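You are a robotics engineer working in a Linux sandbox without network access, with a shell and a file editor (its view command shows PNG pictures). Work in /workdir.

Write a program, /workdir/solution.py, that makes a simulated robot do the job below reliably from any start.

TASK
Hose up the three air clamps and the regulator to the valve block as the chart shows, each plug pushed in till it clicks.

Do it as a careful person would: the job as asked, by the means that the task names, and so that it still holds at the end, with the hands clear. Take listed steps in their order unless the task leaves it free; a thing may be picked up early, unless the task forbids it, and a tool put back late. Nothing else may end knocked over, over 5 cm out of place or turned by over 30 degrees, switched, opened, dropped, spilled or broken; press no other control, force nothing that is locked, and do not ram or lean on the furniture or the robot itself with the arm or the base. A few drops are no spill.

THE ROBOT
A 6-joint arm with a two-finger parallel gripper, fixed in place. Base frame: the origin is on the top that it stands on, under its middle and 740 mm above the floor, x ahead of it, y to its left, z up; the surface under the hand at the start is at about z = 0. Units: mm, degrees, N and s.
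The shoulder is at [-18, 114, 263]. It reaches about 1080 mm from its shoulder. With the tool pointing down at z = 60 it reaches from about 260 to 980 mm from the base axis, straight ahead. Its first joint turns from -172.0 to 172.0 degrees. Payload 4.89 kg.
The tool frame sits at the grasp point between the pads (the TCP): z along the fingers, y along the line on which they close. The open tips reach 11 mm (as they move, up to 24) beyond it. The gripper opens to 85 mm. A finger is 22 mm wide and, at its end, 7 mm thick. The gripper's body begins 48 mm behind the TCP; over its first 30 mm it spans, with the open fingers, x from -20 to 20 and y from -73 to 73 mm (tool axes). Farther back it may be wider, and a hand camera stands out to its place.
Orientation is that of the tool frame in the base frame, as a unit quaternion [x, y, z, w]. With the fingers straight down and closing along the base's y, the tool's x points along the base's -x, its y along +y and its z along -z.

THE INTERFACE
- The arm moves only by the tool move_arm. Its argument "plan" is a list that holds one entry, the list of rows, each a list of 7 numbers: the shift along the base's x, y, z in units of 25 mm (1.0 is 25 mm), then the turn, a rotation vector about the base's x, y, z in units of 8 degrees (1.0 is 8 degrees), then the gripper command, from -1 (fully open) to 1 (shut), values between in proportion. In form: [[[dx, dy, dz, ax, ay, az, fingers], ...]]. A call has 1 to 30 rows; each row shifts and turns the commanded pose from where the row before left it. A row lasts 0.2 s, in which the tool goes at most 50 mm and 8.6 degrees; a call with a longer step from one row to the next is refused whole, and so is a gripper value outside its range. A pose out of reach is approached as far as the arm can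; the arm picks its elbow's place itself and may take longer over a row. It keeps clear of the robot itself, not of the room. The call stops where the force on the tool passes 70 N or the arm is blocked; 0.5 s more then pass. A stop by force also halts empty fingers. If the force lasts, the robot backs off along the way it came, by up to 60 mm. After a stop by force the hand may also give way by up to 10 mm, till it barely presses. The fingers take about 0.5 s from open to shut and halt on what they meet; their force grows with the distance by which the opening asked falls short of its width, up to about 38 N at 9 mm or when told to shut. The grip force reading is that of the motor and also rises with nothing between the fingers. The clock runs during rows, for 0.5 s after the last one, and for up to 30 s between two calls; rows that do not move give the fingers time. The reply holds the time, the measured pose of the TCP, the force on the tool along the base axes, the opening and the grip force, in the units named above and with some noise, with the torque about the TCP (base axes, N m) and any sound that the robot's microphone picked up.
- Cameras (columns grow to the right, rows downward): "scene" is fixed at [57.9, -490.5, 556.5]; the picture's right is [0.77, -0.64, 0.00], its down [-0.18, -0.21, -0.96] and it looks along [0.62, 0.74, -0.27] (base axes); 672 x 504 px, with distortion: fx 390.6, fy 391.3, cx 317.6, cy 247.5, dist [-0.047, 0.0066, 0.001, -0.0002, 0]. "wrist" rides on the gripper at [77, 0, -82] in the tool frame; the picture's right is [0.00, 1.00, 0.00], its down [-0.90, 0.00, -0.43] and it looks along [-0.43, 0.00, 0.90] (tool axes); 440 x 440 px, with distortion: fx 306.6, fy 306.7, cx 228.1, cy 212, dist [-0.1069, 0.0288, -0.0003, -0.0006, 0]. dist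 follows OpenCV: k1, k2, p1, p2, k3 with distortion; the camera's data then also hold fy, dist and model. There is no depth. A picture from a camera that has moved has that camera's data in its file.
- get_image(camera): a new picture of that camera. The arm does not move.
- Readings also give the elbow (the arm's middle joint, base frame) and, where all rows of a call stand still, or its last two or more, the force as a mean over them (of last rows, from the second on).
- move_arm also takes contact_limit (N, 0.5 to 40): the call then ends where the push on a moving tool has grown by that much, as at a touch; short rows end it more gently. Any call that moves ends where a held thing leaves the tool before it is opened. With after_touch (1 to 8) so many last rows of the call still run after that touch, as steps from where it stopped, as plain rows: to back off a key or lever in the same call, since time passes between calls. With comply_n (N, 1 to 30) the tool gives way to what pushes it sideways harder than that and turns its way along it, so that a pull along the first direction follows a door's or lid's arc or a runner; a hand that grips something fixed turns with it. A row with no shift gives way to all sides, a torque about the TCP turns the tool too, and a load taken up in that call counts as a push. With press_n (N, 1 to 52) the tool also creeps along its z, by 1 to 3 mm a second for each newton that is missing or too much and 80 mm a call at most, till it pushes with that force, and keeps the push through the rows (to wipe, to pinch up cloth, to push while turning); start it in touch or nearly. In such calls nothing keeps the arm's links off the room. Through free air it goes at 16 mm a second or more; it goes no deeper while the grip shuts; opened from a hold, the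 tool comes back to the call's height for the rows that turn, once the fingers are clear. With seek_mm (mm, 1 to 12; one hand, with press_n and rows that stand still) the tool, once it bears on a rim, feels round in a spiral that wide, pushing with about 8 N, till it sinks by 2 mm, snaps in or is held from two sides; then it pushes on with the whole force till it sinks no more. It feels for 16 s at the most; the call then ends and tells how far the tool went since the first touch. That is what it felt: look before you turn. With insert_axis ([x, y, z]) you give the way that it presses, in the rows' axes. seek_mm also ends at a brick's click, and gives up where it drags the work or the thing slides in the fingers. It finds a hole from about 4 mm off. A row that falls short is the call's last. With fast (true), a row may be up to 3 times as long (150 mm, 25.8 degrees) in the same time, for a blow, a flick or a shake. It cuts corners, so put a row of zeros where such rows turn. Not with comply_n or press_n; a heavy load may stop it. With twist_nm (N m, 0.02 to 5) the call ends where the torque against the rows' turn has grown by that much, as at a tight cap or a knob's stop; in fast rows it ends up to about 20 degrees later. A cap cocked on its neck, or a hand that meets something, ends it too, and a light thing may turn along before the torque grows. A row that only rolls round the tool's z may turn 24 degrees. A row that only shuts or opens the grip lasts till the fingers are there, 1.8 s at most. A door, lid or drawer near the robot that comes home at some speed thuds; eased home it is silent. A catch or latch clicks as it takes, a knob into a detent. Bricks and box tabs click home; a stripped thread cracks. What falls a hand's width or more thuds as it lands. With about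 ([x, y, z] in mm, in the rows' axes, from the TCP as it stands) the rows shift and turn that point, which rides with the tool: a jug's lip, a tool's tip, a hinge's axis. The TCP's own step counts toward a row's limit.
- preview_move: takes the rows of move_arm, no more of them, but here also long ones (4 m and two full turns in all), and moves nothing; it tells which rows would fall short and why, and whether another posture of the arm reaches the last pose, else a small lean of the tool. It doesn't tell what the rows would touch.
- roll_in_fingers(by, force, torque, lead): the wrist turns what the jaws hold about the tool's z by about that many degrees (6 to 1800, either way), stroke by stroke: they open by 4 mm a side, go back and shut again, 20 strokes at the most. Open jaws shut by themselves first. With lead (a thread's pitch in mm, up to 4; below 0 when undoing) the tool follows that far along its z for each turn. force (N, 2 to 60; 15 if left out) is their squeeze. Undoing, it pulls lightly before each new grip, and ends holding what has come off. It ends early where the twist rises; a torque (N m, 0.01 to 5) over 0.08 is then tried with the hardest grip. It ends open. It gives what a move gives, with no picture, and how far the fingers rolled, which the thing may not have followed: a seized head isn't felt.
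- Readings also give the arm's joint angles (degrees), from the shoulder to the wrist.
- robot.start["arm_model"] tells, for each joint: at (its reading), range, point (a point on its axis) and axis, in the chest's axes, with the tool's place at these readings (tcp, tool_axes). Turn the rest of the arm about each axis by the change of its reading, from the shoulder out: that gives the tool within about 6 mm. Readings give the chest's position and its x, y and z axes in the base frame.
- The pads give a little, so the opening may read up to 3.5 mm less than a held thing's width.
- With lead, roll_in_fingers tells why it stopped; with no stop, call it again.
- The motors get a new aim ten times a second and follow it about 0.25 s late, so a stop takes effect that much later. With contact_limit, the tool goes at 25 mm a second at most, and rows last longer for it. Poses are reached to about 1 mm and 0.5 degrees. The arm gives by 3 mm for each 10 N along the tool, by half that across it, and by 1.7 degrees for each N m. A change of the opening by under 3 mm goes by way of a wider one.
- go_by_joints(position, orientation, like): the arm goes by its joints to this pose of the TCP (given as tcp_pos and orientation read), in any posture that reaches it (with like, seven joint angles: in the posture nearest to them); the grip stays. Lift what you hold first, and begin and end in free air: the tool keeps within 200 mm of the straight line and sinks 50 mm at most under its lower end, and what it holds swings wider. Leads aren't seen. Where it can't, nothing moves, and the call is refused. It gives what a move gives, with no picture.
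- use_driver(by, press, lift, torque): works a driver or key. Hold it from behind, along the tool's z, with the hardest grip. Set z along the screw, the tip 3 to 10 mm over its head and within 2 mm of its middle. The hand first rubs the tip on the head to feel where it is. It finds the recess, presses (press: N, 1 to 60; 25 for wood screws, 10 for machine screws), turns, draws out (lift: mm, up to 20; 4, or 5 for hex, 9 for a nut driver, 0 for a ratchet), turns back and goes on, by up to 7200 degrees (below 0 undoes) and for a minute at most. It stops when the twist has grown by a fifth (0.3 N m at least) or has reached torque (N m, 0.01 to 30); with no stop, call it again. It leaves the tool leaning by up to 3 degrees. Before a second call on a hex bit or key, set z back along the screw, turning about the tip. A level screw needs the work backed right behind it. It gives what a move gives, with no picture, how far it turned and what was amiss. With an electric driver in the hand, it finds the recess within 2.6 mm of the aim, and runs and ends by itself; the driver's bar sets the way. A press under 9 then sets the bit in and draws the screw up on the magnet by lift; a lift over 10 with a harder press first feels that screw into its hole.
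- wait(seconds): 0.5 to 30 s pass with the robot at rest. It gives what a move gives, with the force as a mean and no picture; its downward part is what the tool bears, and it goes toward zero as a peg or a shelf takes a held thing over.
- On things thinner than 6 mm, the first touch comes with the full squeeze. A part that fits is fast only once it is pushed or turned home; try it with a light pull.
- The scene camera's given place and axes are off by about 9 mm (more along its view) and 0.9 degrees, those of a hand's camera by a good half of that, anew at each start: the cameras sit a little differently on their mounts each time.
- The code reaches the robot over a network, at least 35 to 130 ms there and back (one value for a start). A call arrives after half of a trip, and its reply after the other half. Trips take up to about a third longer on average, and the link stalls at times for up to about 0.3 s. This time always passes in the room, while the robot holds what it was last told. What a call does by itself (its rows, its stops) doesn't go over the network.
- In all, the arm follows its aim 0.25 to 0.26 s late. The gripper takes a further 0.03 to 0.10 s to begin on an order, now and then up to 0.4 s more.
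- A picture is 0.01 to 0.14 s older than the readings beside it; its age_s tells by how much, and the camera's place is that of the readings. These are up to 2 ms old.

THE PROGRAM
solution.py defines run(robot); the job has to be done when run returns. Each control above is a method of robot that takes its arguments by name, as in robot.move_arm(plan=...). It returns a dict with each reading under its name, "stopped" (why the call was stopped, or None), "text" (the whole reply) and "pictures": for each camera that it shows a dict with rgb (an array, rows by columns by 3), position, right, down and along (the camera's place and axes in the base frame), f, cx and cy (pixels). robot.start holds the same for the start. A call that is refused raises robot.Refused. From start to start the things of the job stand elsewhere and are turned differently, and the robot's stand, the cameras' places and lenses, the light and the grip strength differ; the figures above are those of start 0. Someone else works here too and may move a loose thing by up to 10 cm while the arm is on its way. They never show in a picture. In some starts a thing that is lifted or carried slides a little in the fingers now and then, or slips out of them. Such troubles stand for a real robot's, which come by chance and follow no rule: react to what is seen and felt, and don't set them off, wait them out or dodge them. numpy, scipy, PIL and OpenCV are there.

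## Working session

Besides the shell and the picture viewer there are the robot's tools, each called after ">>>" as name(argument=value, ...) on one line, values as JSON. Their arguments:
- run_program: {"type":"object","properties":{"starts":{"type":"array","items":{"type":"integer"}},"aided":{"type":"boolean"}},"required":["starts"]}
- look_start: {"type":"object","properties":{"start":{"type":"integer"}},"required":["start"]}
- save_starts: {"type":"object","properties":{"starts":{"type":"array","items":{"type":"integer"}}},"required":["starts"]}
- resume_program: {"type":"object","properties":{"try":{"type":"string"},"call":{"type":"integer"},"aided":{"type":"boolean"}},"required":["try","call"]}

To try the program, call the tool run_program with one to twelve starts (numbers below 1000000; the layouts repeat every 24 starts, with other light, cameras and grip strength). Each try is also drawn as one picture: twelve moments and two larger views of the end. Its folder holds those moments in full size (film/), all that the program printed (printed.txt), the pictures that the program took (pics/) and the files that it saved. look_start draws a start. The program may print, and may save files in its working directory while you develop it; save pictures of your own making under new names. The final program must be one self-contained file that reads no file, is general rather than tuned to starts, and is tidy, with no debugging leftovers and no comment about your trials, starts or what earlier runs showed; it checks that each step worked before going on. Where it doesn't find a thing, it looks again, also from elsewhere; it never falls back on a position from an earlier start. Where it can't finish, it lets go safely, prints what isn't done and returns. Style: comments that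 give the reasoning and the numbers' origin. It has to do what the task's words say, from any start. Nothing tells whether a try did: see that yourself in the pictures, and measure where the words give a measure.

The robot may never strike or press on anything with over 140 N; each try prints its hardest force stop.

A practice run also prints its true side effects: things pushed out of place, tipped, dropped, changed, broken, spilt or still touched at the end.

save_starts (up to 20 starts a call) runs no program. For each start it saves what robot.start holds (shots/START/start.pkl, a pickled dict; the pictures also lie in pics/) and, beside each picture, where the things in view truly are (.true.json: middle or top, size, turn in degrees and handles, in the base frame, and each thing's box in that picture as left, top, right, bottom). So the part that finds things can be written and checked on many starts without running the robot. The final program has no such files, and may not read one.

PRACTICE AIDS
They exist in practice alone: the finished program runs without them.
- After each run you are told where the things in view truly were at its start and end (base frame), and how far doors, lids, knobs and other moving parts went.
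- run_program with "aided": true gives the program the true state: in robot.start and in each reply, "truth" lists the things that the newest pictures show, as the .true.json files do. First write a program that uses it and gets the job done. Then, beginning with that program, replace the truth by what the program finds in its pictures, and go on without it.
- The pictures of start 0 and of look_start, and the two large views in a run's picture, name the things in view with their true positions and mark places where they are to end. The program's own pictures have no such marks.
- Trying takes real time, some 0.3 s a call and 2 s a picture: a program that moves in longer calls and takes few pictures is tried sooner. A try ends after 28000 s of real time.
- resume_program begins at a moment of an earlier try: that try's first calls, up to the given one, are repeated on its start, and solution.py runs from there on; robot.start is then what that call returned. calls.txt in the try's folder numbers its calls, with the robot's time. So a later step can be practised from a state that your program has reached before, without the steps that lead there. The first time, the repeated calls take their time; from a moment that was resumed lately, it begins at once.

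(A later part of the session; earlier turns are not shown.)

```bash
cd /workdir/dev; cat p_base.py p_arm.py; cat head.txt; cat build.py
```

```text
from dataclasses import dataclass, field, replace
from functools import cached_property
from itertools import combinations, product

import numpy as np
import cv2
from scipy import ndimage
from scipy.optimize import least_squares
from scipy.spatial import cKDTree
from scipy.spatial.transform import Rotation

UP = np.array([0.0, 0.0, 1.0])
COLOURS = ("red", "blue", "yellow")


class GiveUp(Exception):
    """The job cannot be carried on."""


def heading(degrees):
    return np.array([np.cos(np.radians(degrees)), np.sin(np.radians(degrees)), 0.0])


def wrap(degrees):
    return (degrees + 180.0) % 360.0 - 180.0


def bearing(vector):
    return np.degrees(np.arctan2(vector[1], vector[0]))


def hand(yaw, lean):
    """Tool orientation whose fingers point `lean` degrees from straight down towards `yaw`.

    The fingers close level and across that heading; the camera is on the leading side.
    """
    ahead, s, c = heading(yaw), np.sin(np.radians(lean)), np.cos(np.radians(lean))
    x, z = ahead * c + UP * s, ahead * s - UP * c
    return Rotation.from_matrix(np.c_[x, np.cross(z, x), z])


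class View:
    """A picture with its lens and its place. `mount` corrects the camera's seat on the hand:
    a shift (mm) and a rotation vector (degrees) in the camera's own axes."""

    def __init__(self, picture, mount=(0, 0, 0, 0, 0, 0)):
        self.rgb = np.asarray(picture["rgb"])
        self.K = np.array([[picture["f"], 0, picture["cx"]],
                           [0, picture.get("fy", picture["f"]), picture["cy"]], [0, 0, 1.0]])
        self.dist = np.array(picture.get("dist", np.zeros(5)), float)
        self.told_at = np.array(picture["position"], float)
        self.told_axes = Rotation.from_matrix(np.c_[picture["right"], picture["down"], picture["along"]]).as_matrix()
        self.seat(mount)

    @cached_property
    def tints(self):
        return tints(self.rgb)

    def seat(self, mount):
        self.at = self.told_at + self.told_axes @ np.array(mount[:3], float)
        self.axes = self.told_axes @ Rotation.from_rotvec(np.array(mount[3:], float), degrees=True).as_matrix()

    def project(self, points):
        """Pixels of points; those behind or far beside the lens land outside the picture."""
        c = (np.asarray(points, float) - self.at) @ self.axes
        depth = np.maximum(c[..., 2], 1e-3)
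        x, y = np.clip(c[..., 0] / depth, -2, 2), np.clip(c[..., 1] / depth, -2, 2)
        k1, k2, p1, p2, k3 = self.dist
        r2 = x * x + y * y
        gain = 1 + r2 * (k1 + r2 * (k2 + r2 * k3))
        u = x * gain + 2 * p1 * x * y + p2 * (r2 + 2 * x * x)
        v = y * gain + p1 * (r2 + 2 * y * y) + 2 * p2 * x * y
        pixels = np.stack([u * self.K[0, 0] + self.K[0, 2], v * self.K[1, 1] + self.K[1, 2]], -1)
        return np.where(c[..., 2:] > 1, pixels, -1000.0)

    def straighten(self, pixels):
        """Pixels as points on the plane one unit ahead of an ideal lens."""
        return cv2.undistortPoints(np.asarray(pixels, float).reshape(-1, 1, 2), self.K, self.dist)[:, 0]

    def on_plane(self, pixels, origin, normal=UP):
        flat = self.straighten(pixels)
        rays = np.c_[flat, np.ones(len(flat))] @ self.axes.T
        reach = (np.asarray(origin) - self.at) @ normal / (rays @ normal)
        return self.at + rays * np.where(reach > 0, reach, 1e6)[:, None]

    def sees(self, points, margin=0):
        pixels = self.project(points)
        return np.all((pixels >= margin) & (pixels <= np.array(self.rgb.shape[1::-1]) - 1 - margin), -1)

    def sample(self, image, points):
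        """Values of an image of this view at a 2-D array of points; 0 outside it."""
        return cv2.remap(image, self.project(points).astype(np.float32), None, cv2.INTER_LINEAR)


def tints(rgb):
    """How strongly each pixel shows each hose colour: about 1 on a plug, 0 on anything grey.

    The colour cast is taken out first: most of any picture here is grey. The strength is the
    saturation, which hardly depends on the light (0.6 on all three plastics). Hue limits lie
    halfway to the nearest other paint, the orange clamp and the green frames.
    """
    pixels = rgb[::4, ::4].reshape(-1, 3).astype(np.float32) + 1
    pixels = pixels[(pixels.max(1) < 250) & (pixels.mean(1) >= np.percentile(pixels.mean(1), 30))]
    cast = np.median(pixels / pixels.mean(1, keepdims=True), 0)
    r, g, b = np.moveaxis(rgb.astype(np.float32) / cast, -1, 0)
    bright = np.maximum(np.maximum(r, g), b) + 12
    warm = (g - b) / np.maximum(r - b, 1)
    cool = (g - r) / np.maximum(b - r, 1)
    chromas = {"red": (r - np.maximum(g, b)) * (warm < 0.2) * (warm > -0.4),
               "yellow": (r - b) * (warm > 0.5) * (warm < 1.15),
               "blue": (b - r) * (cool > -0.05) * (cool < 0.65)}
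    result = {}
    for colour, chroma in chromas.items():
        chroma = np.maximum(chroma * (bright > 45), 0).astype(np.float32)
        # Blur widens what is saturated, so an edge is put where the chroma is down to about half.
        share = chroma / (cv2.dilate(chroma, np.ones((5, 5))) + 1)
        result[colour] = (np.clip(chroma / bright / 0.5, 0, 1) * np.clip((share - 0.25) / 0.35, 0, 1)).astype(np.float32)
    return result


def rough_hose_area(views):
    """Middle of the hoses on the bench and the direction in which they are spread, or None.

    Yellow is used since nothing else on the bench has it. Its lines on the chart are told apart
    by their white ground.
    """
    cells = []
    for view in views:
        bright = view.rgb.max(2)
        ground = cv2.medianBlur(view.rgb.min(2), 15)
        rows, cols = np.nonzero((view.tints["yellow"] > 0.55) & (ground < 0.72 * bright))
        if len(rows):
            points = view.on_plane(np.c_[cols, rows], 5 * UP)[:, :2]
            cells += list(np.round(points[np.linalg.norm(points, axis=1) < 1100] / 10))
    if len(cells) < 20:
        return None
    cells = np.unique(cells, axis=0) * 10
    # Keep the densest patch of the size that three hoses lying abreast can have.
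    tree = cKDTree(cells)
    middle = cells[np.argmax(tree.query_ball_point(cells, 250, return_length=True))]
    for _ in range(3):
        patch = cells[tree.query_ball_point(middle, 350)]
        middle = patch.mean(0)
    spread = np.linalg.svd(patch - middle, full_matrices=False)[2][0]
    return np.r_[middle, 0], bearing(spread if spread @ middle > 0 else -spread)
from p_kin import *  #DEV

# The camera's seat in the tool frame and its lean towards the fingers, from the robot's data sheet.
CAMERA_AT = np.array([77.0, 0.0, -82.0])
CAMERA_LEAN = 25.5


def camera_pose(eye, yaw, lean=CAMERA_LEAN):
    """Tool pose that puts the hand camera at `eye`; with the default lean it looks straight down."""
    turn = hand(yaw, lean)
    return np.asarray(eye) - turn.apply(CAMERA_AT), turn


def turned(pose, pivot, rotation_vector):
    """The pose swung about a point (degrees)."""
    turn = Rotation.from_rotvec(rotation_vector, degrees=True)
    return pivot + turn.apply(pose[0] - pivot), turn * pose[1]


class Arm:
    """Moves in absolute poses. Rows are relative to the commanded pose, so that is kept here."""

    def __init__(self, robot):
        self.robot = robot
        self.reply = robot.start
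        self.kinematics = Kinematics(robot.start)
        self.aim = self.pose()
        self.grip = 1 - 2 * min(self.reply["opening"], 85) / 85
        self.mount = np.zeros(6)
        self.sounds = []

    def pose(self):
        return np.array(self.reply["tcp_pos"], float), Rotation.from_quat(self.reply["orientation"])

    def force(self):
        return np.array(self.reply.get("mean force", self.reply["ft_force"]), float)

    def reaches(self, *poses, bent=30):
        """Whether the poses leave the elbow bent by so many degrees and the arm clear of itself.
        A flatter upper arm would come down on the clamps, which end 50 mm below the shoulder."""
        joints = np.array(self.reply["joint angles"], float)[self.kinematics.real]
        for pose in poses:
            joints = self.kinematics.solve(pose, joints)
            if joints is None or joints[1] > 82 or not bent < joints[2] < 150 or joints[4] < 15 or abs(joints[5]) > 165:
                return False
        return True

    def send(self, rows, **options):
        """Run rows of (shift in mm, turn in degrees). Returns False if they did not all run."""
        for first in range(0, len(rows), 30):
            part = rows[first:first + 30]
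            plan = [[*map(float, np.r_[np.divide(d, 25), np.divide(w, 8)]), float(self.grip)] for d, w in part]
            self.reply = self.robot.move_arm(plan=[plan], **options)
            if self.reply.get("heard"):
                self.sounds.append(str(self.reply["heard"]))
            for d, w in part:
                self.aim = self.aim[0] + d, Rotation.from_rotvec(w, degrees=True) * self.aim[1]
            place, turn = self.pose()
            astray = np.linalg.norm(place - self.aim[0]) > 8 or (turn * self.aim[1].inv()).magnitude() > 0.06
            if self.reply["stopped"] or astray or "press_n" in options:
                if "contact_limit" not in options and "press_n" not in options:  #DEV
                    print("STOP", self.reply["stopped"], astray, place, self.aim[0].round(), self.reply["joint angles"])  #DEV
                self.aim = place, turn
                return False
        return True

    def rows_to(self, poses, step):
        rows, (p0, r0) = [], self.aim
        for p, r in poses:
            d, w = np.asarray(p) - p0, (r * r0.inv()).as_rotvec(degrees=True)
            count = int(np.ceil(max(np.linalg.norm(d) / step, np.linalg.norm(w) / min(8, step / 3), 1)))
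            rows += [(d / count, w / count)] * count
            p0, r0 = np.asarray(p), r
        return rows

    def go(self, *poses, step=45, opening=None, rest=0, **options):
        """Straight lines through the poses, `step` mm a row; `rest` still rows let the arm settle."""
        if opening is not None:
            self.grip = 1 - 2 * opening / 85
        return self.send(self.rows_to(poses, step) + [(np.zeros(3), np.zeros(3))] * rest, **options)

    def shift(self, by, **options):
        return self.go((self.aim[0] + by, self.aim[1]), **options)

    def relax(self, way):
        """After a push the aim lies deeper than the tool. Ease off, then take the aim from the tool."""
        for _ in range(4):
            push = -self.force() @ way
            if push < 2:
                break
            self.shift(-0.2 * push * way, rest=2)
        self.aim = self.pose()

    def fingers(self, opening, rows=3):
        self.go(opening=opening, rest=rows)

    def swing(self, pose):
        """Up, round the first joint and down. A straight line could fold the elbow out backwards."""
        (p0, r0), (p1, r1) = self.aim, pose
        hub = self.kinematics.points[0] * [1, 1, 0] + max(p0[2] + 30, p1[2]) * UP
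        radii = [np.linalg.norm((p - hub)[:2]) for p in (p0, p1)]
        start, sweep = bearing(p0 - hub), bearing(p1 - hub) - bearing(p0 - hub)
        turn = (r1 * r0.inv()).as_rotvec()
        arc = [(hub + np.interp(t, [0, 1], radii) * heading(start + t * sweep), Rotation.from_rotvec(t * turn) * r0)
               for t in np.linspace(0, 1, 7)]
        return self.go(*arc, pose, opening=85, rest=1)

    def look(self, camera="wrist"):
        picture = self.robot.get_image(camera=camera)["pictures"][camera]
        return View(picture, self.mount) if camera == "wrist" else View(picture)
"""Hose up the clamps and the regulator to the valve block as the chart shows.

The hand camera finds the ports and reads the chart. Before every plug the bench is looked over
again, so that whatever has slipped or been moved is simply found where it now lies. A plug is
gripped by its body, carried over the other hoses and pushed in until its click is heard.
Lengths are in mm, angles in degrees, forces in N.
"""
import re,sys
parts=[]
for f in 'p_base p_kin p_arm p_rail p_setup p_see p_grasp p_survey p_job'.split():
    lines=[l for l in open(f'/workdir/dev/{f}.py').read().split('\n') if not l.rstrip().endswith('#DEV') and l.strip()!='ok = \\']
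    parts.append('\n'.join(lines).strip('\n'))
text=open('/workdir/dev/head.txt').read()+'\n\n\n'.join(parts)+'\n'
open(sys.argv[1],'w').write(text)
```

```bash
cd /workdir/dev; sed -n 275,370p p_job.py
```

```text
    def lay_down(self, errand, grasp, survey):
        """Take the held plug to the best place that the hand gets to, and leave it there."""
        arm, plug = self.arm, grasp.plug
        by_tube = grasp.part == "tube"
        places, angles, costs = self.resting_places(errand, survey, by_tube, grasp.raised and survey.draped(errand.plug))
        # The tube between the fingers and the plug springs straight.
        offset = (grasp.forward, 0) if by_tube else [(grasp.place - plug.place) @ flat(plug.angle - side) for side in (0, 90)]
        for k in np.argsort(costs)[:300]:
            spot, angle = spread_out(places[k], angles[k], np.array([offset]))[0], angles[k] + (grasp.angle - plug.angle) * (not by_tube)
            low, high = (grasp.pose(self.floor + height, place=spot, angle=angle) for height in (1.5, CARRY))
            if room(self.rail, self.plugged, low, 24) > 3 and arm.reaches(low, high, bent=15):
                break
        else:
            return self.let_go(grasp)
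        way = [(low[0] + self.corner()[2] * UP, low[1])]
        depth = max([depth_under(span, plug.place) for span in self.done()], default=-np.inf)
        if by_tube and depth > -15:
            # Lengthwise the plug slides out from under the hanging hoses; sideways it would take them along.
            way.insert(0, (arm.aim[0] - min(depth + 50, 90) * heading(self.rail.yaw + grasp.angle), arm.aim[1]))
        print('  lay', places[k].round(), round(angles[k]), round(costs[k], 1))  #DEV
        if not arm.go(*way, step=5, contact_limit=5):
            self.slacken()
        self.let_go(grasp)

    def lay_afresh(self, span, hose, survey):
        """Lift a hose clear by its bend, and lay it out as a plain U in a free lane near its own.
        False if the bend is not to be had."""
        arm, bench = self.arm, survey.levels[0]
        lanes = np.arange(-230, 421, 10)
        strips = lanes[:, None, None] * [1, 0] + patch(range(-42, 43, 6), range(-300, -99, 10))
        own = cKDTree([*survey.course(hose.plugs[0]), *(plug.place for plug in hose.plugs)])
        costs = abs(lanes - self.lane(span)) / 30 + 20 * (bench.read(bench.any, strips) * (own.query(strips)[0] > 14)).mean(1)
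        costs += sum(np.maximum(depth_under(each, strips).max(1) + 15, 0) / 3 for each in self.overhead(span))

        def way(grasp):
            """Up and back, which draws the legs out lengthwise. Then down in an arc round the plugs'
            tips; on any steeper way the legs would buckle apart."""
            axis = bearing(hose.place() - grasp.place) - 90
            up, turn = grasp.pose(self.floor + DANGLE, -40 * flat(axis)), 90 * round((grasp.angle - axis) / 90)
            for lane, slant in product(lanes[np.argsort(costs)[:12]], (0, -20)):
                down = [grasp.pose(self.floor + height, place=(lane, -100) - back * flat(slant), angle=turn + slant)
                        for back, height in [(0, DANGLE), (0, 265), (85, 240), (160, 190), (205, 110), (220, SKIM)]]
                if arm.reaches(grasp.pose(SKIM), up, *down, bent=15):
                    return [up, *down]
            return None

        grasp = best_grasp(arm, self.plugged, list(filter(way, survey.bend_pinches(hose))), self.spoilt, hanging(bench))
        print('  afresh', grasp, lanes[costs.argmin()])  #DEV
        if not grasp or grasp.cost > 17:
            return False
        if self.pick(grasp):
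            self.last_seen.pop(span, None)
            if not arm.go(*way(grasp), step=5, contact_limit=5):
                self.slacken()
            print('  laid', self.corner().round())  #DEV
            if self.holding(grasp):
                self.let_go(grasp)
        return True

    def let_go(self, grasp):
        """Set down what is held right where it is."""
        lowest = 1.5 + np.clip(grasp.height - grasp.raised, 0, 10)
        self.arm.shift((lowest - self.corner()[2]) * UP, step=4, contact_limit=8)
        self.arm.fingers(self.arm.reply["opening"] + 9)

    # Plugging in

    def port_pose(self, port, lean, roll, gap, lift=0.0):
        """Pose that holds a plug level with the port, its tip `gap` from the face."""
        rail, u = self.rail, PORT_U[port]
        turn = hand(rail.yaw, lean)
        axis = self.floor + PORT_HEIGHT + lift
        corner = rail.at(u, -gap - STEM_TIP + grip_offset(lean), axis - AXIS_HEIGHT + 0.8)
        return turned((corner - turn.apply(FINGER_CORNER), turn), rail.at(u, 0, axis), roll * rail.n)

    def port_roll(self, port, lean):
        """The least roll about the plug with which the arm gets to the port, or None."""
        for roll in (0, -5, -10, -15, -20, -25, -30, 10, 20):
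            poses = [self.port_pose(port, lean, roll, gap, lift) for gap, lift in [(8, 0), (-15, 0), (12, 25)]]
            if self.arm.reaches(*poses[:2]) and self.arm.reaches(poses[2], bent=18) and room(self.rail, self.plugged - {port}, poses[1], 24) > -1:
                return roll
        return None

    def push(self, *poses, **options):
        """Press along the port's axis. True if the plug clicked."""
        heard = len(self.arm.sounds)
        self.arm.go(*poses, insert_axis=[float(x) for x in self.rail.n], **options)
        return any("snap" in sound for sound in self.arm.sounds[heard:])

    def press_home(self, port, regrips=(0, 6)):
        """For a stem that is in its port but has not clicked: rock it in, then with a new grip further back."""
        arm, rail = self.arm, self.rail
        for regrip in regrips:
            if regrip:
                arm.relax(rail.n)
```

```bash
cd /workdir/dev; cat p_grasp.py p_survey.py
```

```text
from p_see import *  #DEV

# The edge of the shut fingertips that is lowest when the hand leans (tool frame), and their size.
FINGER_CORNER = np.array([-11.0, 0.0, 23.7])
FINGER_WIDTH, FINGER_THICKNESS = 22.0, 7.0
WEDGE_OPENINGS = (11, 17, 23)  # from just over a plug's top flat (8.5) to clear of its corners (17)
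HOVER, SKIM = 70.0, 20.0  # heights of that edge: over the hanging hoses (54), over lying plugs (17)


def gripper_hull(opening):
    """Points all over the fingers, their linkage, the body and the camera (tool frame)."""
    points = []
    for back in np.arange(0, 140, 6.0):
        # Outline from the data sheet and the hand camera's view of the fingers.
        stations = [0, 20, 38, 50, 72, 95, 110, 140]
        outer = np.interp(back, stations, np.r_[opening / 2 + np.array([7, 9, 18, 32]), 55 + opening / 5, 66, 45, 40])
        half = np.interp(back, stations, [11, 11, 12, 14, 18, 20, 38, 38])
        for y in np.linspace(opening / 2 * (back < 50), outer, int(outer / 7) + 1):
            points += [(x, side * y, FINGER_CORNER[2] - back) for x in (-half, 0, half) for side in (-1, 1)]
    return np.vstack([points, CAMERA_AT + np.array(list(product((-15, 15), (-20, 0, 20), (-15, 15))))])


def room(rail, plugged, pose, opening):
    """Least distance (mm) from the gripper to the rail and to the plugs that are in it."""
    u, n, z = rail.local(pose[0] + pose[1].apply(gripper_hull(opening))).T
    # Front and top of the base plate, the blocks, the valves and the clamps, from their pictures.
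    gaps = [np.maximum(front - n, z - top).min() for front, top in [(-10, 8), (0, 90), (5, 130), (20, 220)]]
    for port in plugged:
        # The first 10 mm of tube behind the ferrule hardly give either.
        gaps.append(np.hypot(np.hypot(u - PORT_U[port], z - PORT_HEIGHT), np.minimum(n + 38, 0)).min() - HEX_HALF_WIDTH)
    return min(gaps)


@dataclass
class Grasp:
    """A way to take a plug. The fingers' lowest edge comes down at `place`, the hand heads along
    `angle`. Offsets from there: at `entry` it passes the hanging hoses, at `back` it starts its
    last descent (getting there shut), and at `way_out` it takes the plug up past them."""

    rail: Rail
    plug: Plug
    part: str  # "body", "stem", "tube" or "bend"; all but the first only serve to lay it elsewhere
    cost: float
    place: np.ndarray
    angle: float
    lean: float
    opening: float
    forward: float = 0.0  # along the plug and its tube, from where it is held for plugging in
    tight: bool = False  # the fingers first have to wedge a neighbour aside
    raised: float = 0.0  # of what is gripped, over where it would lie on the bench
    roll: float = 0.0
    entry: np.ndarray = field(default_factory=lambda: np.zeros(2))
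    back: np.ndarray = field(default_factory=lambda: np.zeros(2))
    way_out: np.ndarray = field(default_factory=lambda: np.zeros(2))
    final: bool = False  # good enough to plug in with
    height: float = 0.0  # of the lowest edge over the bench when the fingers shut

    def pose(self, height, offset=0.0, place=None, angle=None):
        place, angle = self.place if place is None else place, self.angle if angle is None else angle
        turn = Rotation.from_rotvec(self.roll * heading(self.rail.yaw + angle), degrees=True) * hand(self.rail.yaw + angle, self.lean)
        lower_finger = (self.opening / 2 + FINGER_THICKNESS) * np.sin(np.radians(abs(self.roll)))
        return self.rail.at(*(place + offset), height + lower_finger) - turn.apply(FINGER_CORNER), turn

    def likeness(self, other):
        """1 for the same grasp of the same plug, a half for one of the same kind, else 0."""
        if np.linalg.norm(self.plug.place - other.plug.place) > 20 or (self.part, self.tight) != (other.part, other.tight):
            return 0
        return 1 if abs(self.forward - other.forward) < 15 * (self.part == "tube") + 3 and abs(wrap(self.angle - other.angle)) < 8 else 0.5

    def __repr__(self):  #DEV
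        return f"[{self.part}{'!' * self.tight} a{(self.place-self.plug.place)@flat(self.plug.angle):.0f} l{self.lean} y{self.angle-self.plug.angle:.0f} r{self.roll} o{self.opening:.0f}{' z%d' % self.raised if self.raised else ''}{' slant' * int(self.back.any())} e{self.entry.round()}{'' if np.allclose(self.entry, self.way_out) else ' x' + str(self.way_out.round())} c{self.cost:.1f}]"  #DEV


def grip_offset(lean):
    """Where the fingers' lowest edge goes along a plug, so that their front edge stays 4 mm behind
    the body's front and cannot meet the port before the plug clicks."""
    return HEX_HALF_LENGTH - 4 - FINGER_WIDTH * np.cos(np.radians(lean))


def footprint(along, lean, across):
    """What a finger covers within 13 mm of the bench, where it would meet a plug or a tube on a tube."""
    slope = np.tan(np.radians(max(lean, 1)))
    return patch(np.linspace(along - 13 * slope - 1, along + min(FINGER_WIDTH * np.cos(np.radians(lean)), 13 / slope) + 1, 9), across)


def fit_fingers(bench, taken, centre, angle, along, lean, half):
    """Place, opening and play of fingers that stand round something `half` wide at `centre` and
    clear of what is `taken`, or None."""
    across, free = np.arange(half + 2.5, half + 15, 0.5), []
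    for side in (-1, 1):
        hit = bench.read(taken, spread_out(centre, angle, footprint(along, lean, side * across))).reshape(-1, len(across)).max(0) > 0.45
        free.append((across[hit.argmax()] if hit.any() else across[-1]) - FINGER_THICKNESS - 1)
    if min(free) < half + 1:
        return None
    return centre + along * flat(angle) + (free[1] - free[0]) / 2 * flat(angle - 90), sum(free), min(free) - half


def handles(rail, bench, plug):
    """The grasps for which the fingers fit round the plug."""
    lying = cv2.blur(bench.lying, (3, 3))
    for lean, forward in product((45, 35, 25, 10, 0, -15), (0, -6, 7, 14)):
        along, cost = grip_offset(max(lean, 25)) + forward, abs(lean - 45) / 12 + abs(forward) / 10
        blocked = bench.read(lying, spread_out(plug.place, plug.angle, footprint(along, lean, (-17, -14, -11, 11, 14, 17)))).mean()
        yield Grasp(rail, plug, "body", cost + 4 + 25 * blocked, plug.at(along), plug.angle, lean, WEDGE_OPENINGS[-1], forward, True)
        for skew in (0, -10, 10, -20, 20, -30, 30):
            half = HEX_HALF_WIDTH * np.cos(np.radians(skew)) + HEX_HALF_LENGTH * abs(np.sin(np.radians(skew)))
            fit = fit_fingers(bench, lying, plug.place, plug.angle + skew, along, lean, half)
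            if fit:
                yield Grasp(rail, plug, "body", cost + (skew / 12) ** 2 + (6.5 - fit[2]) / 3, fit[0], plug.angle + skew, lean, fit[1], forward)
    fit = fit_fingers(bench, lying, plug.place, plug.angle, HEX_HALF_LENGTH + 2, 0, TUBE_RADIUS)
    if fit:
        yield Grasp(rail, plug, "stem", 9 + (6.5 - fit[2]) / 3, fit[0], plug.angle, 0, fit[1])


def depth_under(span, places):
    """How far (mm) places on the bench lie inside the V in which a hose hangs between two ports.
    Seen from above, its legs turn inwards 55 mm from the face and meet at 205 mm."""
    left, right = PORT_U[list(span)]
    u, n = np.moveaxis(np.asarray(places, float), -1, 0)
    return (right - left) / 2 * np.minimum((n + 205) / 150, 1) - abs(u - (left + right) / 2)


def hanging(bench, outward=0):
    """A test of how much hanging hose lies over an outline at given places and heading.
    With `outward` (1 or -1) the outline is also to be on that side of any hose near by."""
    aloft = cv2.blur(bench.first * (1 - cv2.dilate(bench.lying, np.ones((5, 5)))), (3, 3))
    if outward:
        aloft = cv2.dilate(aloft, np.ones((1, 46)), anchor=(0 if outward > 0 else 45, 0))

    def test(places, angle, outline):
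        points = spread_out(places, np.full(len(places), angle), outline)
        return bench.read(aloft, bench.in_line(points, PORT_HEIGHT, bench.height)).max(-1) > 0.4

    return test


def fingertips(grasp, opening):
    half = opening / 2 + FINGER_THICKNESS + 1.5
    return patch(np.linspace(-4, FINGER_WIDTH * np.cos(np.radians(grasp.lean)) + 5, 9), np.linspace(-half, half, 13))


def find_way_out(grasp, in_the_way):
    """The nearest offset at which the held plug rises clear of the hanging hoses and to which the
    fingers get without pushing one along. A hose that it lifted would be dragged to the port."""
    steps = patch(range(-60, 21, 4), range(-60, 61, 4))
    steps = steps[np.argsort(np.linalg.norm(steps, axis=1))]
    steps = steps[~in_the_way(grasp.plug.place + grasp.entry + steps, grasp.plug.angle, patch(range(-9, 34, 3), range(-9, 10, 3)))]
    for share in (1, 0.75, 0.5, 0.25):
        if len(steps):
            steps = steps[~in_the_way(grasp.place + grasp.entry + share * steps, grasp.angle, fingertips(grasp, 0))]
    return grasp.entry + (steps[0] if len(steps) else 0)


def find_way_in(grasp, plugged, in_the_way):
    """The grasp with a way down to it that meets neither the rail nor a hanging hose, or None."""
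    def clear(heights, offset, opening):
        return all(room(grasp.rail, plugged, grasp.pose(grasp.raised + height, offset), opening) > 0.5 for height in heights)

    if not clear((1, 10, SKIM), 0, grasp.opening):
        # Along their own length the fingers get in under the plugs that are in the rail.
        back = -SKIM * np.tan(np.radians(grasp.lean)) * flat(grasp.angle)
        if grasp.tight or not all(clear([1 + share * SKIM], share * back, grasp.opening) for share in (0, 0.5, 1)):
            return None
        grasp = replace(grasp, back=back, entry=back, cost=grasp.cost + 1)
    upwards = np.arange(SKIM, HOVER + 1 - grasp.raised, 10)
    over = grasp.raised > 20 or not in_the_way((grasp.place + grasp.back)[None], grasp.angle, fingertips(grasp, grasp.opening))[0]
    if over and clear(upwards, grasp.back, grasp.opening):
        return grasp
    offsets = patch(range(-40, 21, 4), range(-56, 57, 4))
    offsets = spread_out(grasp.back, grasp.angle, offsets[np.argsort(np.linalg.norm(offsets, axis=1))][1:])
    for offset in offsets[~in_the_way(grasp.place + offsets, grasp.angle, fingertips(grasp, 0))][:60]:
        if clear(upwards, offset, 0):
            return replace(grasp, entry=offset, cost=grasp.cost + 1 + np.linalg.norm(offset - grasp.back) / 20)
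    return None


def best_grasp(arm, plugged, grasps, spoilt, in_the_way):
    """The cheapest of the grasps that can be carried out, or None. Those like earlier ones that
    came to nothing (`spoilt`) cost more."""
    best = None
    for grasp in grasps:
        grasp.cost += 4 * (not grasp.final) + 4 * sum(grasp.likeness(other) for other in spoilt)
    for grasp in sorted(grasps, key=lambda each: each.cost):
        if best and grasp.cost >= best.cost:
            break
        if room(grasp.rail, plugged, grasp.pose(grasp.raised + 1), grasp.opening) > 0.5 and arm.reaches(grasp.pose(grasp.raised), grasp.pose(HOVER), bent=15):
            grasp = find_way_in(grasp, plugged, in_the_way)
            if grasp and not (best and best.cost < grasp.cost):
                best = grasp
    return best


def plan_grasp(arm, plugged, bench, plug, leans, spoilt, keep_out, outward):
    """The best grasp of the plug itself, or None. `leans` are those with which its port can be
    reached, `keep_out` the spans that it had better not be lifted from, since its hose would then
    hook round theirs."""
    raised, grasps = plug.height - AXIS_HEIGHT, []
    for grasp, roll in product(list(handles(bench.rail, bench, plug)), (0, -6, -12)):
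        on_body = grasp.part == "body"
        if on_body or not roll:
            final = on_body and not (roll or raised or grasp.forward) and grasp.lean in leans
            depth = max([depth_under(span, grasp.place) for span in keep_out], default=0)
            grasps.append(replace(grasp, raised=raised, roll=roll, final=final, cost=grasp.cost - roll / 3 + np.clip(depth / 4, 0, 10)))
    depth = max([depth_under(span, plug.place) for span in keep_out], default=-np.inf)
    for side in [outward] * int(-30 < depth < 35) + [0]:
        in_the_way = hanging(bench, side)
        best = best_grasp(arm, plugged, [replace(grasp) for grasp in grasps], spoilt, in_the_way)
        if best:
            return replace(best, way_out=find_way_out(best, in_the_way))
    return None
from p_grasp import *  #DEV


@dataclass
class Hose:
    plugs: list  # those in sight, the left one of the plain U first
    course: np.ndarray = None
    upper: Plug = None  # where its legs cross, the plug of the one on top

    def place(self):
        return np.mean([plug.place for plug in self.plugs], 0)

    def bend(self):
        return self.course[len(self.course) // 2]

    def __repr__(self):  #DEV
        return f"{self.plugs}{'' if not self.upper else 'X' + str(self.plugs.index(self.upper))}"  #DEV


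class Survey:
    """The bench from high up: the loose plugs, how their tubes run and what is in the ports."""

    def __init__(self, rail, views):
        self.rail, self.views = rail, views
        self.single = Bench(rail, views[:1])
        # A plug that has come to rest on other hoses is only sharp at its own height.
        self.levels = [Bench(rail, views, height) for height in (AXIS_HEIGHT, 19, 31, PORT_HEIGHT)]
        self.found, self.traced = {}, {}
        self.tethers = []  # the ports that hold a hose whose other end is still loose

    def plugs(self, colour):
        """The loose plugs of this colour."""
        if colour not in self.found:
            taken = [self.single.in_line((u, -HEX_HALF_LENGTH - gap), PORT_HEIGHT, 0) for port, u in enumerate(PORT_U)
                     if PORT_COLOUR[port] == colour and (gap := self.gap(port)) is not None]
            self.found[colour] = []
            # Higher up, bundles of hanging hose can pass for a plug, so more is asked there.
            plugs = [plug for level in self.levels for plug in level.plugs(colour)
                     if plug.height == AXIS_HEIGHT or plug.score > 0.72 + plug.height / 650]
            for plug in sorted(plugs, key=lambda plug: plug.height / 200 - plug.score):
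                spot = self.single.in_line(plug.place, plug.height, 0)
                if all(np.linalg.norm(spot - other) > 15 for other in taken):
                    taken.append(spot)
                    self.found[colour].append(plug)
        return self.found[colour]

    def shows(self, port):
        return all(view.sees(self.rail.at(PORT_U[port], [-12, -45], PORT_HEIGHT), 6).all() for view in self.views)

    def gap(self, port):
        """How far the body of the plug in this port stands off the face (mm), or None if it is empty."""
        level, u = self.levels[-1], PORT_U[port]
        backs = np.arange(16, 50, 0.5)
        filled = level.read(level.tint[PORT_COLOUR[port]], spread_out((u, 0), 0, patch(-backs, (-6, -3, 3, 6)))).reshape(-1, 4).mean(1)
        if filled[:12].mean() < 0.7:
            return None
        # The body's far end is seen 2 mm early, as the blur eats into it.
        return backs[np.argmax(filled < 0.4)] - 2 * HEX_HALF_LENGTH + 2

    def tube_costs(self, colour):
        """For each two ends (the loose plugs, then the tethers) the cost and course of a tube between them."""
        if colour not in self.traced:
            plugs = self.plugs(colour)
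            ends = [(plug.at(TUBE_START), plug.height, plug.angle + 180) for plug in plugs]
            ends += [((PORT_U[port], -37), PORT_HEIGHT, 180) for port in self.tethers if PORT_COLOUR[port] == colour]
            starts = [self.single.in_line(place, height, AXIS_HEIGHT) for place, height, _ in ends]
            ways = [self.single.follow(colour, start, end[2]) for start, end in zip(starts, ends)]
            costs, courses = np.zeros((len(ends), len(ends))), {}
            for i, j in combinations(range(len(ends)), 2):
                # A loose hose springs back to its U, so its ends are seldom far apart.
                cost, courses[i, j] = join(ways[i], ways[j])
                costs[i, j] = costs[j, i] = cost + np.linalg.norm(starts[i] - starts[j]) / (40 if j >= len(plugs) else 25)
                courses[j, i] = courses[i, j][::-1]
            courses.update({(i, i): way_to(way, len(way) - 1, 0) for i, way in enumerate(ways)})
            self.traced[colour] = costs, courses
        return self.traced[colour]

    def tube_height(self, colour, stretch, highest=32.0):
        """The height at which the other pictures agree best with the first on a stretch of tube."""
        rail, first = self.rail, self.views[0]
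        points = (stretch[:, None] + patch((-4, -2, 0, 2, 4), (-4, -2, 0, 2, 4))).reshape(-1, 2)
        weights, points = self.single.read(self.single.tint[colour], points), rail.at(*points.T, AXIS_HEIGHT)
        heights = np.arange(0, highest)
        lifted = first.at + (points - first.at) * ((rail.local(first.at)[2] - heights) / (rail.local(first.at)[2] - AXIS_HEIGHT))[:, None, None]
        agreement = sum(view.sample(view.tints[colour], lifted) @ weights for view in self.views[1:])
        return heights[ndimage.gaussian_filter1d(agreement, 1.5).argmax()]

    def hose(self, plugs, course):
        """The hose with these plugs, which are given the sides that they have in a plain U."""
        legs = [course[:len(course) // 2], course[:len(course) // 2 - 1:-1]]
        right = flat(bearing(plugs[0].place + plugs[1].place - 2 * legs[0][-1]) - 180)
        if (plugs[1].place - plugs[0].place) @ right < 0:
            plugs, legs = plugs[::-1], legs[::-1]
        # Legs that only meet near the bend belong to a U that stands on edge there, which does no harm.
        gaps = np.linalg.norm(legs[0][:30, None] - legs[1][:30], axis=2)
        if gaps.min() > 6:
            return Hose(plugs, course)
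        meet = np.unravel_index(gaps.argmin(), gaps.shape)
        before, after = ([leg[max(k + lo, 0):max(k + hi, 1)] for leg, k in zip(legs, meet)] for lo, hi in [(-10, -3), (4, 11)])
        if (after[1].mean(0) - after[0].mean(0)) @ right > 0:  # the traces have swapped legs at the crossing
            after.reverse()
        heights = [sum(self.tube_height(plugs[0].colour, stretch) for stretch in leg) for leg in zip(before, after)]
        print('  crossed', plugs, *heights)  #DEV
        return Hose(plugs[::-1], course, plugs[np.argmax(heights)])

    def hoses(self, colour):
        """The hoses of this colour that are loose at both ends."""
        plugs, (costs, courses) = self.plugs(colour), self.tube_costs(colour)
        pairs = cheapest_pairing(costs, list(range(len(costs))))[1]
        return ([self.hose([plugs[i], plugs[j]], courses[i, j]) for i, j in pairs if j < len(plugs)]
                + [Hose([plug]) for k, plug in enumerate(plugs) if k not in np.ravel(pairs)])

    def mate(self, port):
        """The loose plug at the other end of the hose that is in this port, and how much dearer the
        next best explanation of the picture is. None if no plug fits."""
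        colour = PORT_COLOUR[port]
        plugs, costs = self.plugs(colour), self.tube_costs(colour)[0]
        own = len(plugs) + [tether for tether in self.tethers if PORT_COLOUR[tether] == colour].index(port)
        others = [k for k in range(len(costs)) if k != own]
        totals = [costs[own, k] + cheapest_pairing(costs, [i for i in others if i != k])[0] for k in range(len(plugs))]
        totals.append(60 + cheapest_pairing(costs, others)[0])
        best, second = np.argsort(totals + [np.inf])[:2]
        print('  mate', *[(p, round(t), round(c)) for p, t, c in zip(plugs, totals, costs[own]) if t < min(totals) + 40], round(totals[-1]))  #DEV
        return (plugs[best], (totals + [np.inf])[second] - totals[best]) if best < len(plugs) else (None, 0)

    def course(self, plug):
        """Places, 5 mm apart, along the tube behind a plug, at least as far as its bend."""
        own, (costs, courses) = self.plugs(plug.colour).index(plug), self.tube_costs(plug.colour)
        pair = next((pair for pair in cheapest_pairing(costs, list(range(len(costs))))[1] if own in pair), (own, own))
        return courses[own, sum(pair) - own]

    def draped(self, plug):
        """Whether the tube climbs from this plug over a hanging hose. On a heap it stays under 20 mm."""
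        return self.tube_height(plug.colour, self.course(plug)[4:14], 60.0) > 24

    def bend_pinches(self, hose):
        """Grasps of a hose by its bend: with one finger inside the U, or across a U that stands on edge."""
        plug, single = hose.plugs[0], self.single
        course = self.course(plug)
        k = ndimage.gaussian_filter1d(np.linalg.norm(course - hose.place(), axis=1), 1.5).argmax()
        height, axis = self.tube_height(plug.colour, course[k - 8:k + 9]), bearing(hose.place() - course[k]) - 90
        for turn, lean in product((90, -90, 0), (0, 25)):
            opening, ahead = (26, 2) if turn else (32, 11)
            place = course[k] + ahead * flat(axis) - (11 - lean / 3.5) * flat(axis + turn)
            under_fingers = footprint(0, lean, np.outer((-1, 1), opening / 2 + np.array([0, 4, 7])).ravel())
            blocked = single.read(single.any, spread_out(place, axis + turn, under_fingers)).mean()
            yield Grasp(self.rail, plug, "bend", 20 * blocked + lean / 25 + (not turn), single.in_line(place, AXIS_HEIGHT, height),
                        axis + turn, lean, opening, raised=max(height - 24, 0))

    def pinches(self, plug):
        """Grasps of the tube behind a plug. It may rise from the bench, so each stretch is taken at
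        the height at which the pictures agree on it."""
        course, single = self.course(plug), self.single
        levels = [Bench(self.rail, self.views, height) for height in (6, 16, 26)]
        for k in range(4, 40, 2):
            angle = bearing(course[k - 4] - course[k + 1]) - 90
            trials = spread_out(course[k], angle, patch([0], np.arange(-4, 4.1, 0.5)))
            fills = single.read(single.tint[plug.colour], spread_out(trials, np.full(len(trials), angle), patch(range(-4, 21, 4), (-3, 0, 3)))).mean(1)
            height = self.tube_height(plug.colour, course[k - 4:k + 2], 60.0)
            # Only a stretch that is in plain sight will do, and one below the hoses that are in.
            if fills.max() < 0.65 or height > 34:
                continue
            spot = single.in_line(trials[fills.argmax()], AXIS_HEIGHT, height)
            level = min(levels, key=lambda each: abs(each.height - height))
            for lean in (10, 35):
                fit = fit_fingers(level, level.lying, spot, angle, 0, lean, TUBE_RADIUS + 2.5)
                if fit:
                    cost = 6 + k / 8 + height / 8 + (6.5 - fit[2]) / 3
                    yield Grasp(self.rail, plug, "tube", cost, fit[0], angle, lean, fit[1], TUBE_START - 5 * k, raised=max(height - 12, 0))
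```

```bash
cd /workdir/dev; cat brief.py tops.py; ls /workdir; python3 brief.py 027_start190 | cut -c1-250
```

```text
import sys,re,glob
# compact view: drop the steps that went through at the first go
for run in sys.argv[1:]:
    run,_,rng=run.partition(':'); lo,hi=(map(int,rng.split('-')) if rng else (0,999))
    t=open(glob.glob(f'/workdir/runs/{run}*/out.txt')[0]).read()
    t=re.sub(r'STOP None True.*\n','',t)
    t=re.sub(r'  crossed.*\n','',t); t=re.sub(r' seen \[.*?\] -?\d+ s\S+ f\S+','',t) if 0 else t
    blocks=re.split(r'\n(?=#)',t); print('==',run); 
    for b in blocks[1:]:
        k=int(re.match(r'#(\d+)',b).group(1))
        if not lo<=k<=hi: continue
        ok=re.search(r'  ([A-Z0-9 ]+) r-?\d+ seen.*?\| \[[^\]]*\] True$',b) and b.count('|  ')+b.count('| [')==1 and '!' not in b and 'LOST' not in b and 'STOP' not in b
        if ok and not rng: print(b.split()[0],re.search(r'  ([A-Z0-9 ]+) r-?\d+ seen',b).group(1),re.search(r'pick (\S+)',b).group(1).split('|')[0]+')',end='; '); continue
        b=re.sub(r' c\d+ t\d+','',b); b=re.sub(r'seen \[.*?\] -?\d+ s\S+ f\S+ \| \[[^\]]*\] True','OK',b); b=re.sub(r' \| \[[^\]]*\]','|',b); b=re.sub(r'seen \[.*?\] -?\d+ s\S+ f\S+','',b)
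        b=re.sub(r'\|[01]\.\d\d\)',lambda m:')' if float(m.group(0)[1:5])>0.85 else m.group(0),b); b=b.replace(' e[0. 0.]','').replace(' y0 r0','').replace(' y0 r0.0','').replace('survey ','s')
        b=re.sub(r'STOP (.{0,70}).*',r'STOP \1',b)
        if 'no grasp' in b and 'pick' not in b:
            key=re.search(r'no grasp (\w)\((-?\d+)',b); key=(key.group(1),int(key.group(2))//12)
            if key==globals().get('last'): print('#%d same;'%k,end=' '); continue
            last=key
        print('\n'+re.sub(r'\s+',' ',b)[:330],end='; ')
    print()
from ev import *
# usage: RUN i,i,i RUN i,i ... : chosen events side by side
ims=[]; A=sys.argv[1:]
while A:
    run,idx=A[:2]; A=A[2:]; l=events(run)
    for i in map(int,idx.split(',')):
        e=l['ev'][i]; v=e[1][0] if isinstance(e[1],list) else e[1]
        im=np.clip(v.rgb*(100/np.median(v.rgb))**0.7,0,255).astype(np.uint8)
        im=cv2.resize(im[20:330,65:375],(340,340),interpolation=cv2.INTER_CUBIC) if e[0]=='top' else cv2.resize(im,(340,340),interpolation=cv2.INTER_AREA)
        cv2.putText(im,f'{run[9:]}:{i} {e[0]}',(5,333),0,0.5,(255,255,255),1); ims.append(im)
grid(ims,min(5,len(ims)),'/workdir/dev/m1.png')
dev
pics
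runs
shots
solution.py
start0
== 027_start190

#0 s320 hose [b(347,-140,16), b(295,-178,56)]X1 2 pick b(295,-178,56) [body a-8 l35 o30 c4.8] h0.2 f0 w17.3 move lay [383. -90.] 9 1.3; 
#2 s334 hose [b(325,-118,19), b(384,-90,11)] 2; 
#3 s16 hose [y(-31,-108,16), y(14,-95,16)] 2; #4 1A b(98,-74,0); 
#7 s146 mate (b(167,-48,-26), 27, 14) 93; 
#8 s218 hose [y(198,-121,-66), y(214,-148,-64)] 3 pick y(198,-121,-66) [body a-6 l45 o30 c0.2] h6.4 f1 w15.1 move lay [198. -97.] -33 0.4; 
#10 s27 hose [y(200,-100,-59), y(224,-151,-66)] 2 pick y(197,-101,-59) [body a-6 l45 o30 c0.0] h0.9 f1 w15.2 1B r0 False home True; #13 ORANGE OPEN y(216,-150,-70); 
#16 s146 mate (b(206,-20,54), 39, 27) 92 pick b(207,-21,54) [body a-11 l45 y-10 r0 o35 e[ 3. -3.] c6.5] h-0.1 f1 w17.9 move lay [198. -92.] -49 1.0; #18 ORANGE CLOSE b(221,-30,-10); #21 3A b(325,-118,19); #24 WHITE CLOSE b(370,-52,-39); #27 3B y(400,
#30 s326 mate (y(328,-52,-46|0.70), 38, 18) 100 options [body a-5 l45 y20 r0 o39 e[ 7. -4.] x[ 7. -8.] c14.2] None pick y(325,-53,-49) [body a-5 l45 y20 r0 o39 e[ 7. -4.] x[ 7. -8.] c14.2] h-0.2 f7 w0.0 MISS stopped [317. -83. 45.] [ 1. 3. -0.]; 
#33 s266 mate (y(305,-28,-20), 40, 35) 84 options [body a-12 l45 o30 slant e[-36. -9.] x[-48. -21.] c17.9] [tube a-146 l10 y-8 r0.0 o26 z10 e[-7. 13.] x[0. 0.] c24.7] pick y(303,-31,-34) [body a-12 l45 o30 slant e[-36. -9.] x[-48. -21.] c17.9] h19.3 
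#36 s386 mate (y(314,-32,-35), 19, 19) 80 options [body a-11 l45 y20 r0 o39 slant e[ 12. -26.] c22.4] None pick y(312,-33,-40) [body a-11 l45 y20 r0 o39 slant e[ 12. -26.] c22.4] h3.2 f10 w15.8 move lay [354. -64.] -39 3.2 stopped [345. -95. 25.] [-1
#38 s326 mate (y(330,-36,-33), 38, 18) 100 options [body a-5 l45 y30 r0 o42 slant e[ 1. -24.] c20.5] [tube a-58 l10 y3 r0.0 o24 z9 e[14. -8.] x[0. 0.] c36.7] pick y(326,-36,-38) [body a-5 l45 y30 r0 o42 slant e[ 1. -24.] c20.5] h1.2 f6 w16.1 WHITE OP
#42 s266 mate (y(417,-28,-56,z31|0.78), 21, 16) 84 options None None no grasp y(417,-28,-56,z31|0.78) y(410,-33,-55,z43); 
#44 s386 mate (y(412,-34,-53,z50|0.81), 17, 17) 80 pick y(411,-34,-55,z51) [body a8 l45 o28 z44 x[ 0. -16.] c6.1] h42.2 f1 w15.2 move lay [ 396. -122.] -58 1.8; 
#46 s326 mate 80; 
#47 s266 mate (y(399,-98,-72|0.71), 32, 27) 85 pick y(397,-100,-64,z14|0.77) [body a1 l45 o30 z7 x[4. 0.] c4.7] h5.1 f0 w14.9 move lay [ 407. -138.] -63 1.6; 
#49 s386 mate (y(405,-112,-72|0.73), 23, 23) 80 pick y(400,-114,-64,z14|0.80) [body a-5 l45 y-10 r0 o35 z7 x[12. 0.] c4.7] h6.0 f1 w16.5 move lay [ 397. -120.] -58 1.8; #51 2B y(14,-96,17); #54 GREEN OPEN y(-22,-99,52); #57 2A b(-84,-128,-4); #60 GRE
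#69 s360; 
#70 s150; 
#71 s-80; 
#72 s326 mate 60; 
#73 s266 mate (y(400,-114,-70|0.73), 28, 28) 80 pick y(397,-115,-65,z14|0.77) [body a1 l45 o30 z7 x[4. 0.] c4.7] h6.9 f1 w15.1 move lay [ 400. -122.] -58 1.6; 
#75 s386 mate (y(402,-124,-84|0.72), 23, 23) 80 pick y(399,-125,-75,z14|0.83) [body a1 l45 o30 z7 x[4. 0.] c4.7] h4.5 f1 w15.0 move lay [ 402. -124.] -59 1.6; 
#77 s326 mate (y(404,-118,-78|0.68), 26, 26) 80 pick y(398,-121,-70,z14|0.82) [body a1 l45 o30 z7 x[4. 0.] c4.7] h4.5 f1 w15.1 move lay [ 412. -150.] -67 1.9; 
#79 s266 mate (y(406,-117,-70|0.74), 29, 29) 80 pick y(403,-119,-66,z14|0.83) [body a-5 l45 y-10 r0 o35 z7 x[12. 0.] c4.7] h6.3 f1 w15.1 move lay [ 398. -117.] -57 1.8; 
#81 s386 mate (y(404,-114,-78|0.72), 21, 21) 80 pick y(399,-116,-68,z14|0.82) [body a1 l45 o30 z7 x[4. 0.] c4.7] h5.4 f1 w16.3 move lay [ 412. -146.] -66 1.7; 
#83 s326 mate (y(410,-119,-76|0.68), 25, 25) 80 pick y(403,-120,-67,z14|0.84) [body a1 l45 o30 z7 x[4. 0.] c4.7] h5.2 f1 w14.9 move lay [ 418. -159.] -69 2.0; 
#85 s266 mate (y(409,-126,-74|0.76), 27, 27) 80 pick y(406,-127,-68,z14|0.83) [body a-5 l45 y-10 r0 o35 z7 x[12. 0.] c4.7] h4.7 f1 w16.6 move lay [ 401. -126.] -59 1.7; 
#87 s386 mate (y(405,-129,-81|0.74), 22, 22) 80 pick y(402,-131,-75,z14|0.83) [body a1 l45 o30 z7 x[4. 0.] c4.7] h4.4 f1 w15.1 move lay [ 389. -105.] -53 1.5; 
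#89 s360; 
#90 s150; 
#91 s-80; 
#92 s326 mate (y(402,-112,-72|0.68), 28, 28) 80 pick y(396,-114,-64,z14|0.85) [body a1 l45 o30 z7 x[4. 0.] c4.7] h5.7 f1 w15.2 move lay [ 410. -144.] -65 1.8; 
#94 s266 mate (y(407,-125,-74|0.75), 29, 29) 80 pick y(404,-126,-69,z14|0.83) [body a1 l45 o30 z7 x[4. 0.] c4.7] h6.1 f0 w15.2 move lay [ 399. -125.] -59 1.7; 
#96 s386 mate (y(406,-128,-82|0.72), 22, 22) 80 pick y(402,-129,-73,z14|0.82) [body a1 l45 o30 z7 x[4. 0.] c4.7] h4.8 f1 w15.3 move lay [ 398. -120.] -58 1.5; 
#98 s326 mate (y(403,-125,-79|0.70), 27, 27) 80 pick y(398,-125,-70,z14|0.84) [body a1 l45 o30 z7 x[4. 0.] c4.7] h6.3 f1 w14.8 move lay [ 403. -125.] -60 1.6; 
#100 s266 mate (y(404,-130,-79|0.71), 29, 29) 80 pick y(402,-130,-74,z14|0.82) [body a1 l45 o30 z7 x[4. 0.] c4.7] h6.8 f1 w14.9 move lay [ 404. -130.] -61 1.3; 
#102 s386 mate (y(406,-130,-85|0.73), 22, 22) 80 pick y(403,-132,-76,z14|0.84) [body a1 l45 o30 z7 x[4. 0.] c4.7] h3.4 f0 w15.2 move lay [ 390. -106.] -53 1.5; 
#104 s326 mate 60; 
#105 s266 mate (y(402,-122,-74|0.74), 30, 30) 80 pick y(398,-124,-70,z14|0.81) [body a1 l45 o30 z7 x[4. 0.] c4.7] h5.2 f1 w15.4 move lay [ 402. -122.] -59 1.5; 
#107 s386 mate (y(400,-126,-83|0.73), 23, 23) 80 pick y(398,-128,-74,z14|0.83) [body a-6 l45 o30 z7 x[16. 0.] c4.0] h5.5 f1 w15.0 move lay [ 400. -126.] -60 1.4; 
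#109 s360; 
#110 s150; 
#111 s-80 Not done: 3B to WHITE OPEN RESULT 13 2021.7 ['thud', 'thud', 'thud'] ; 
```

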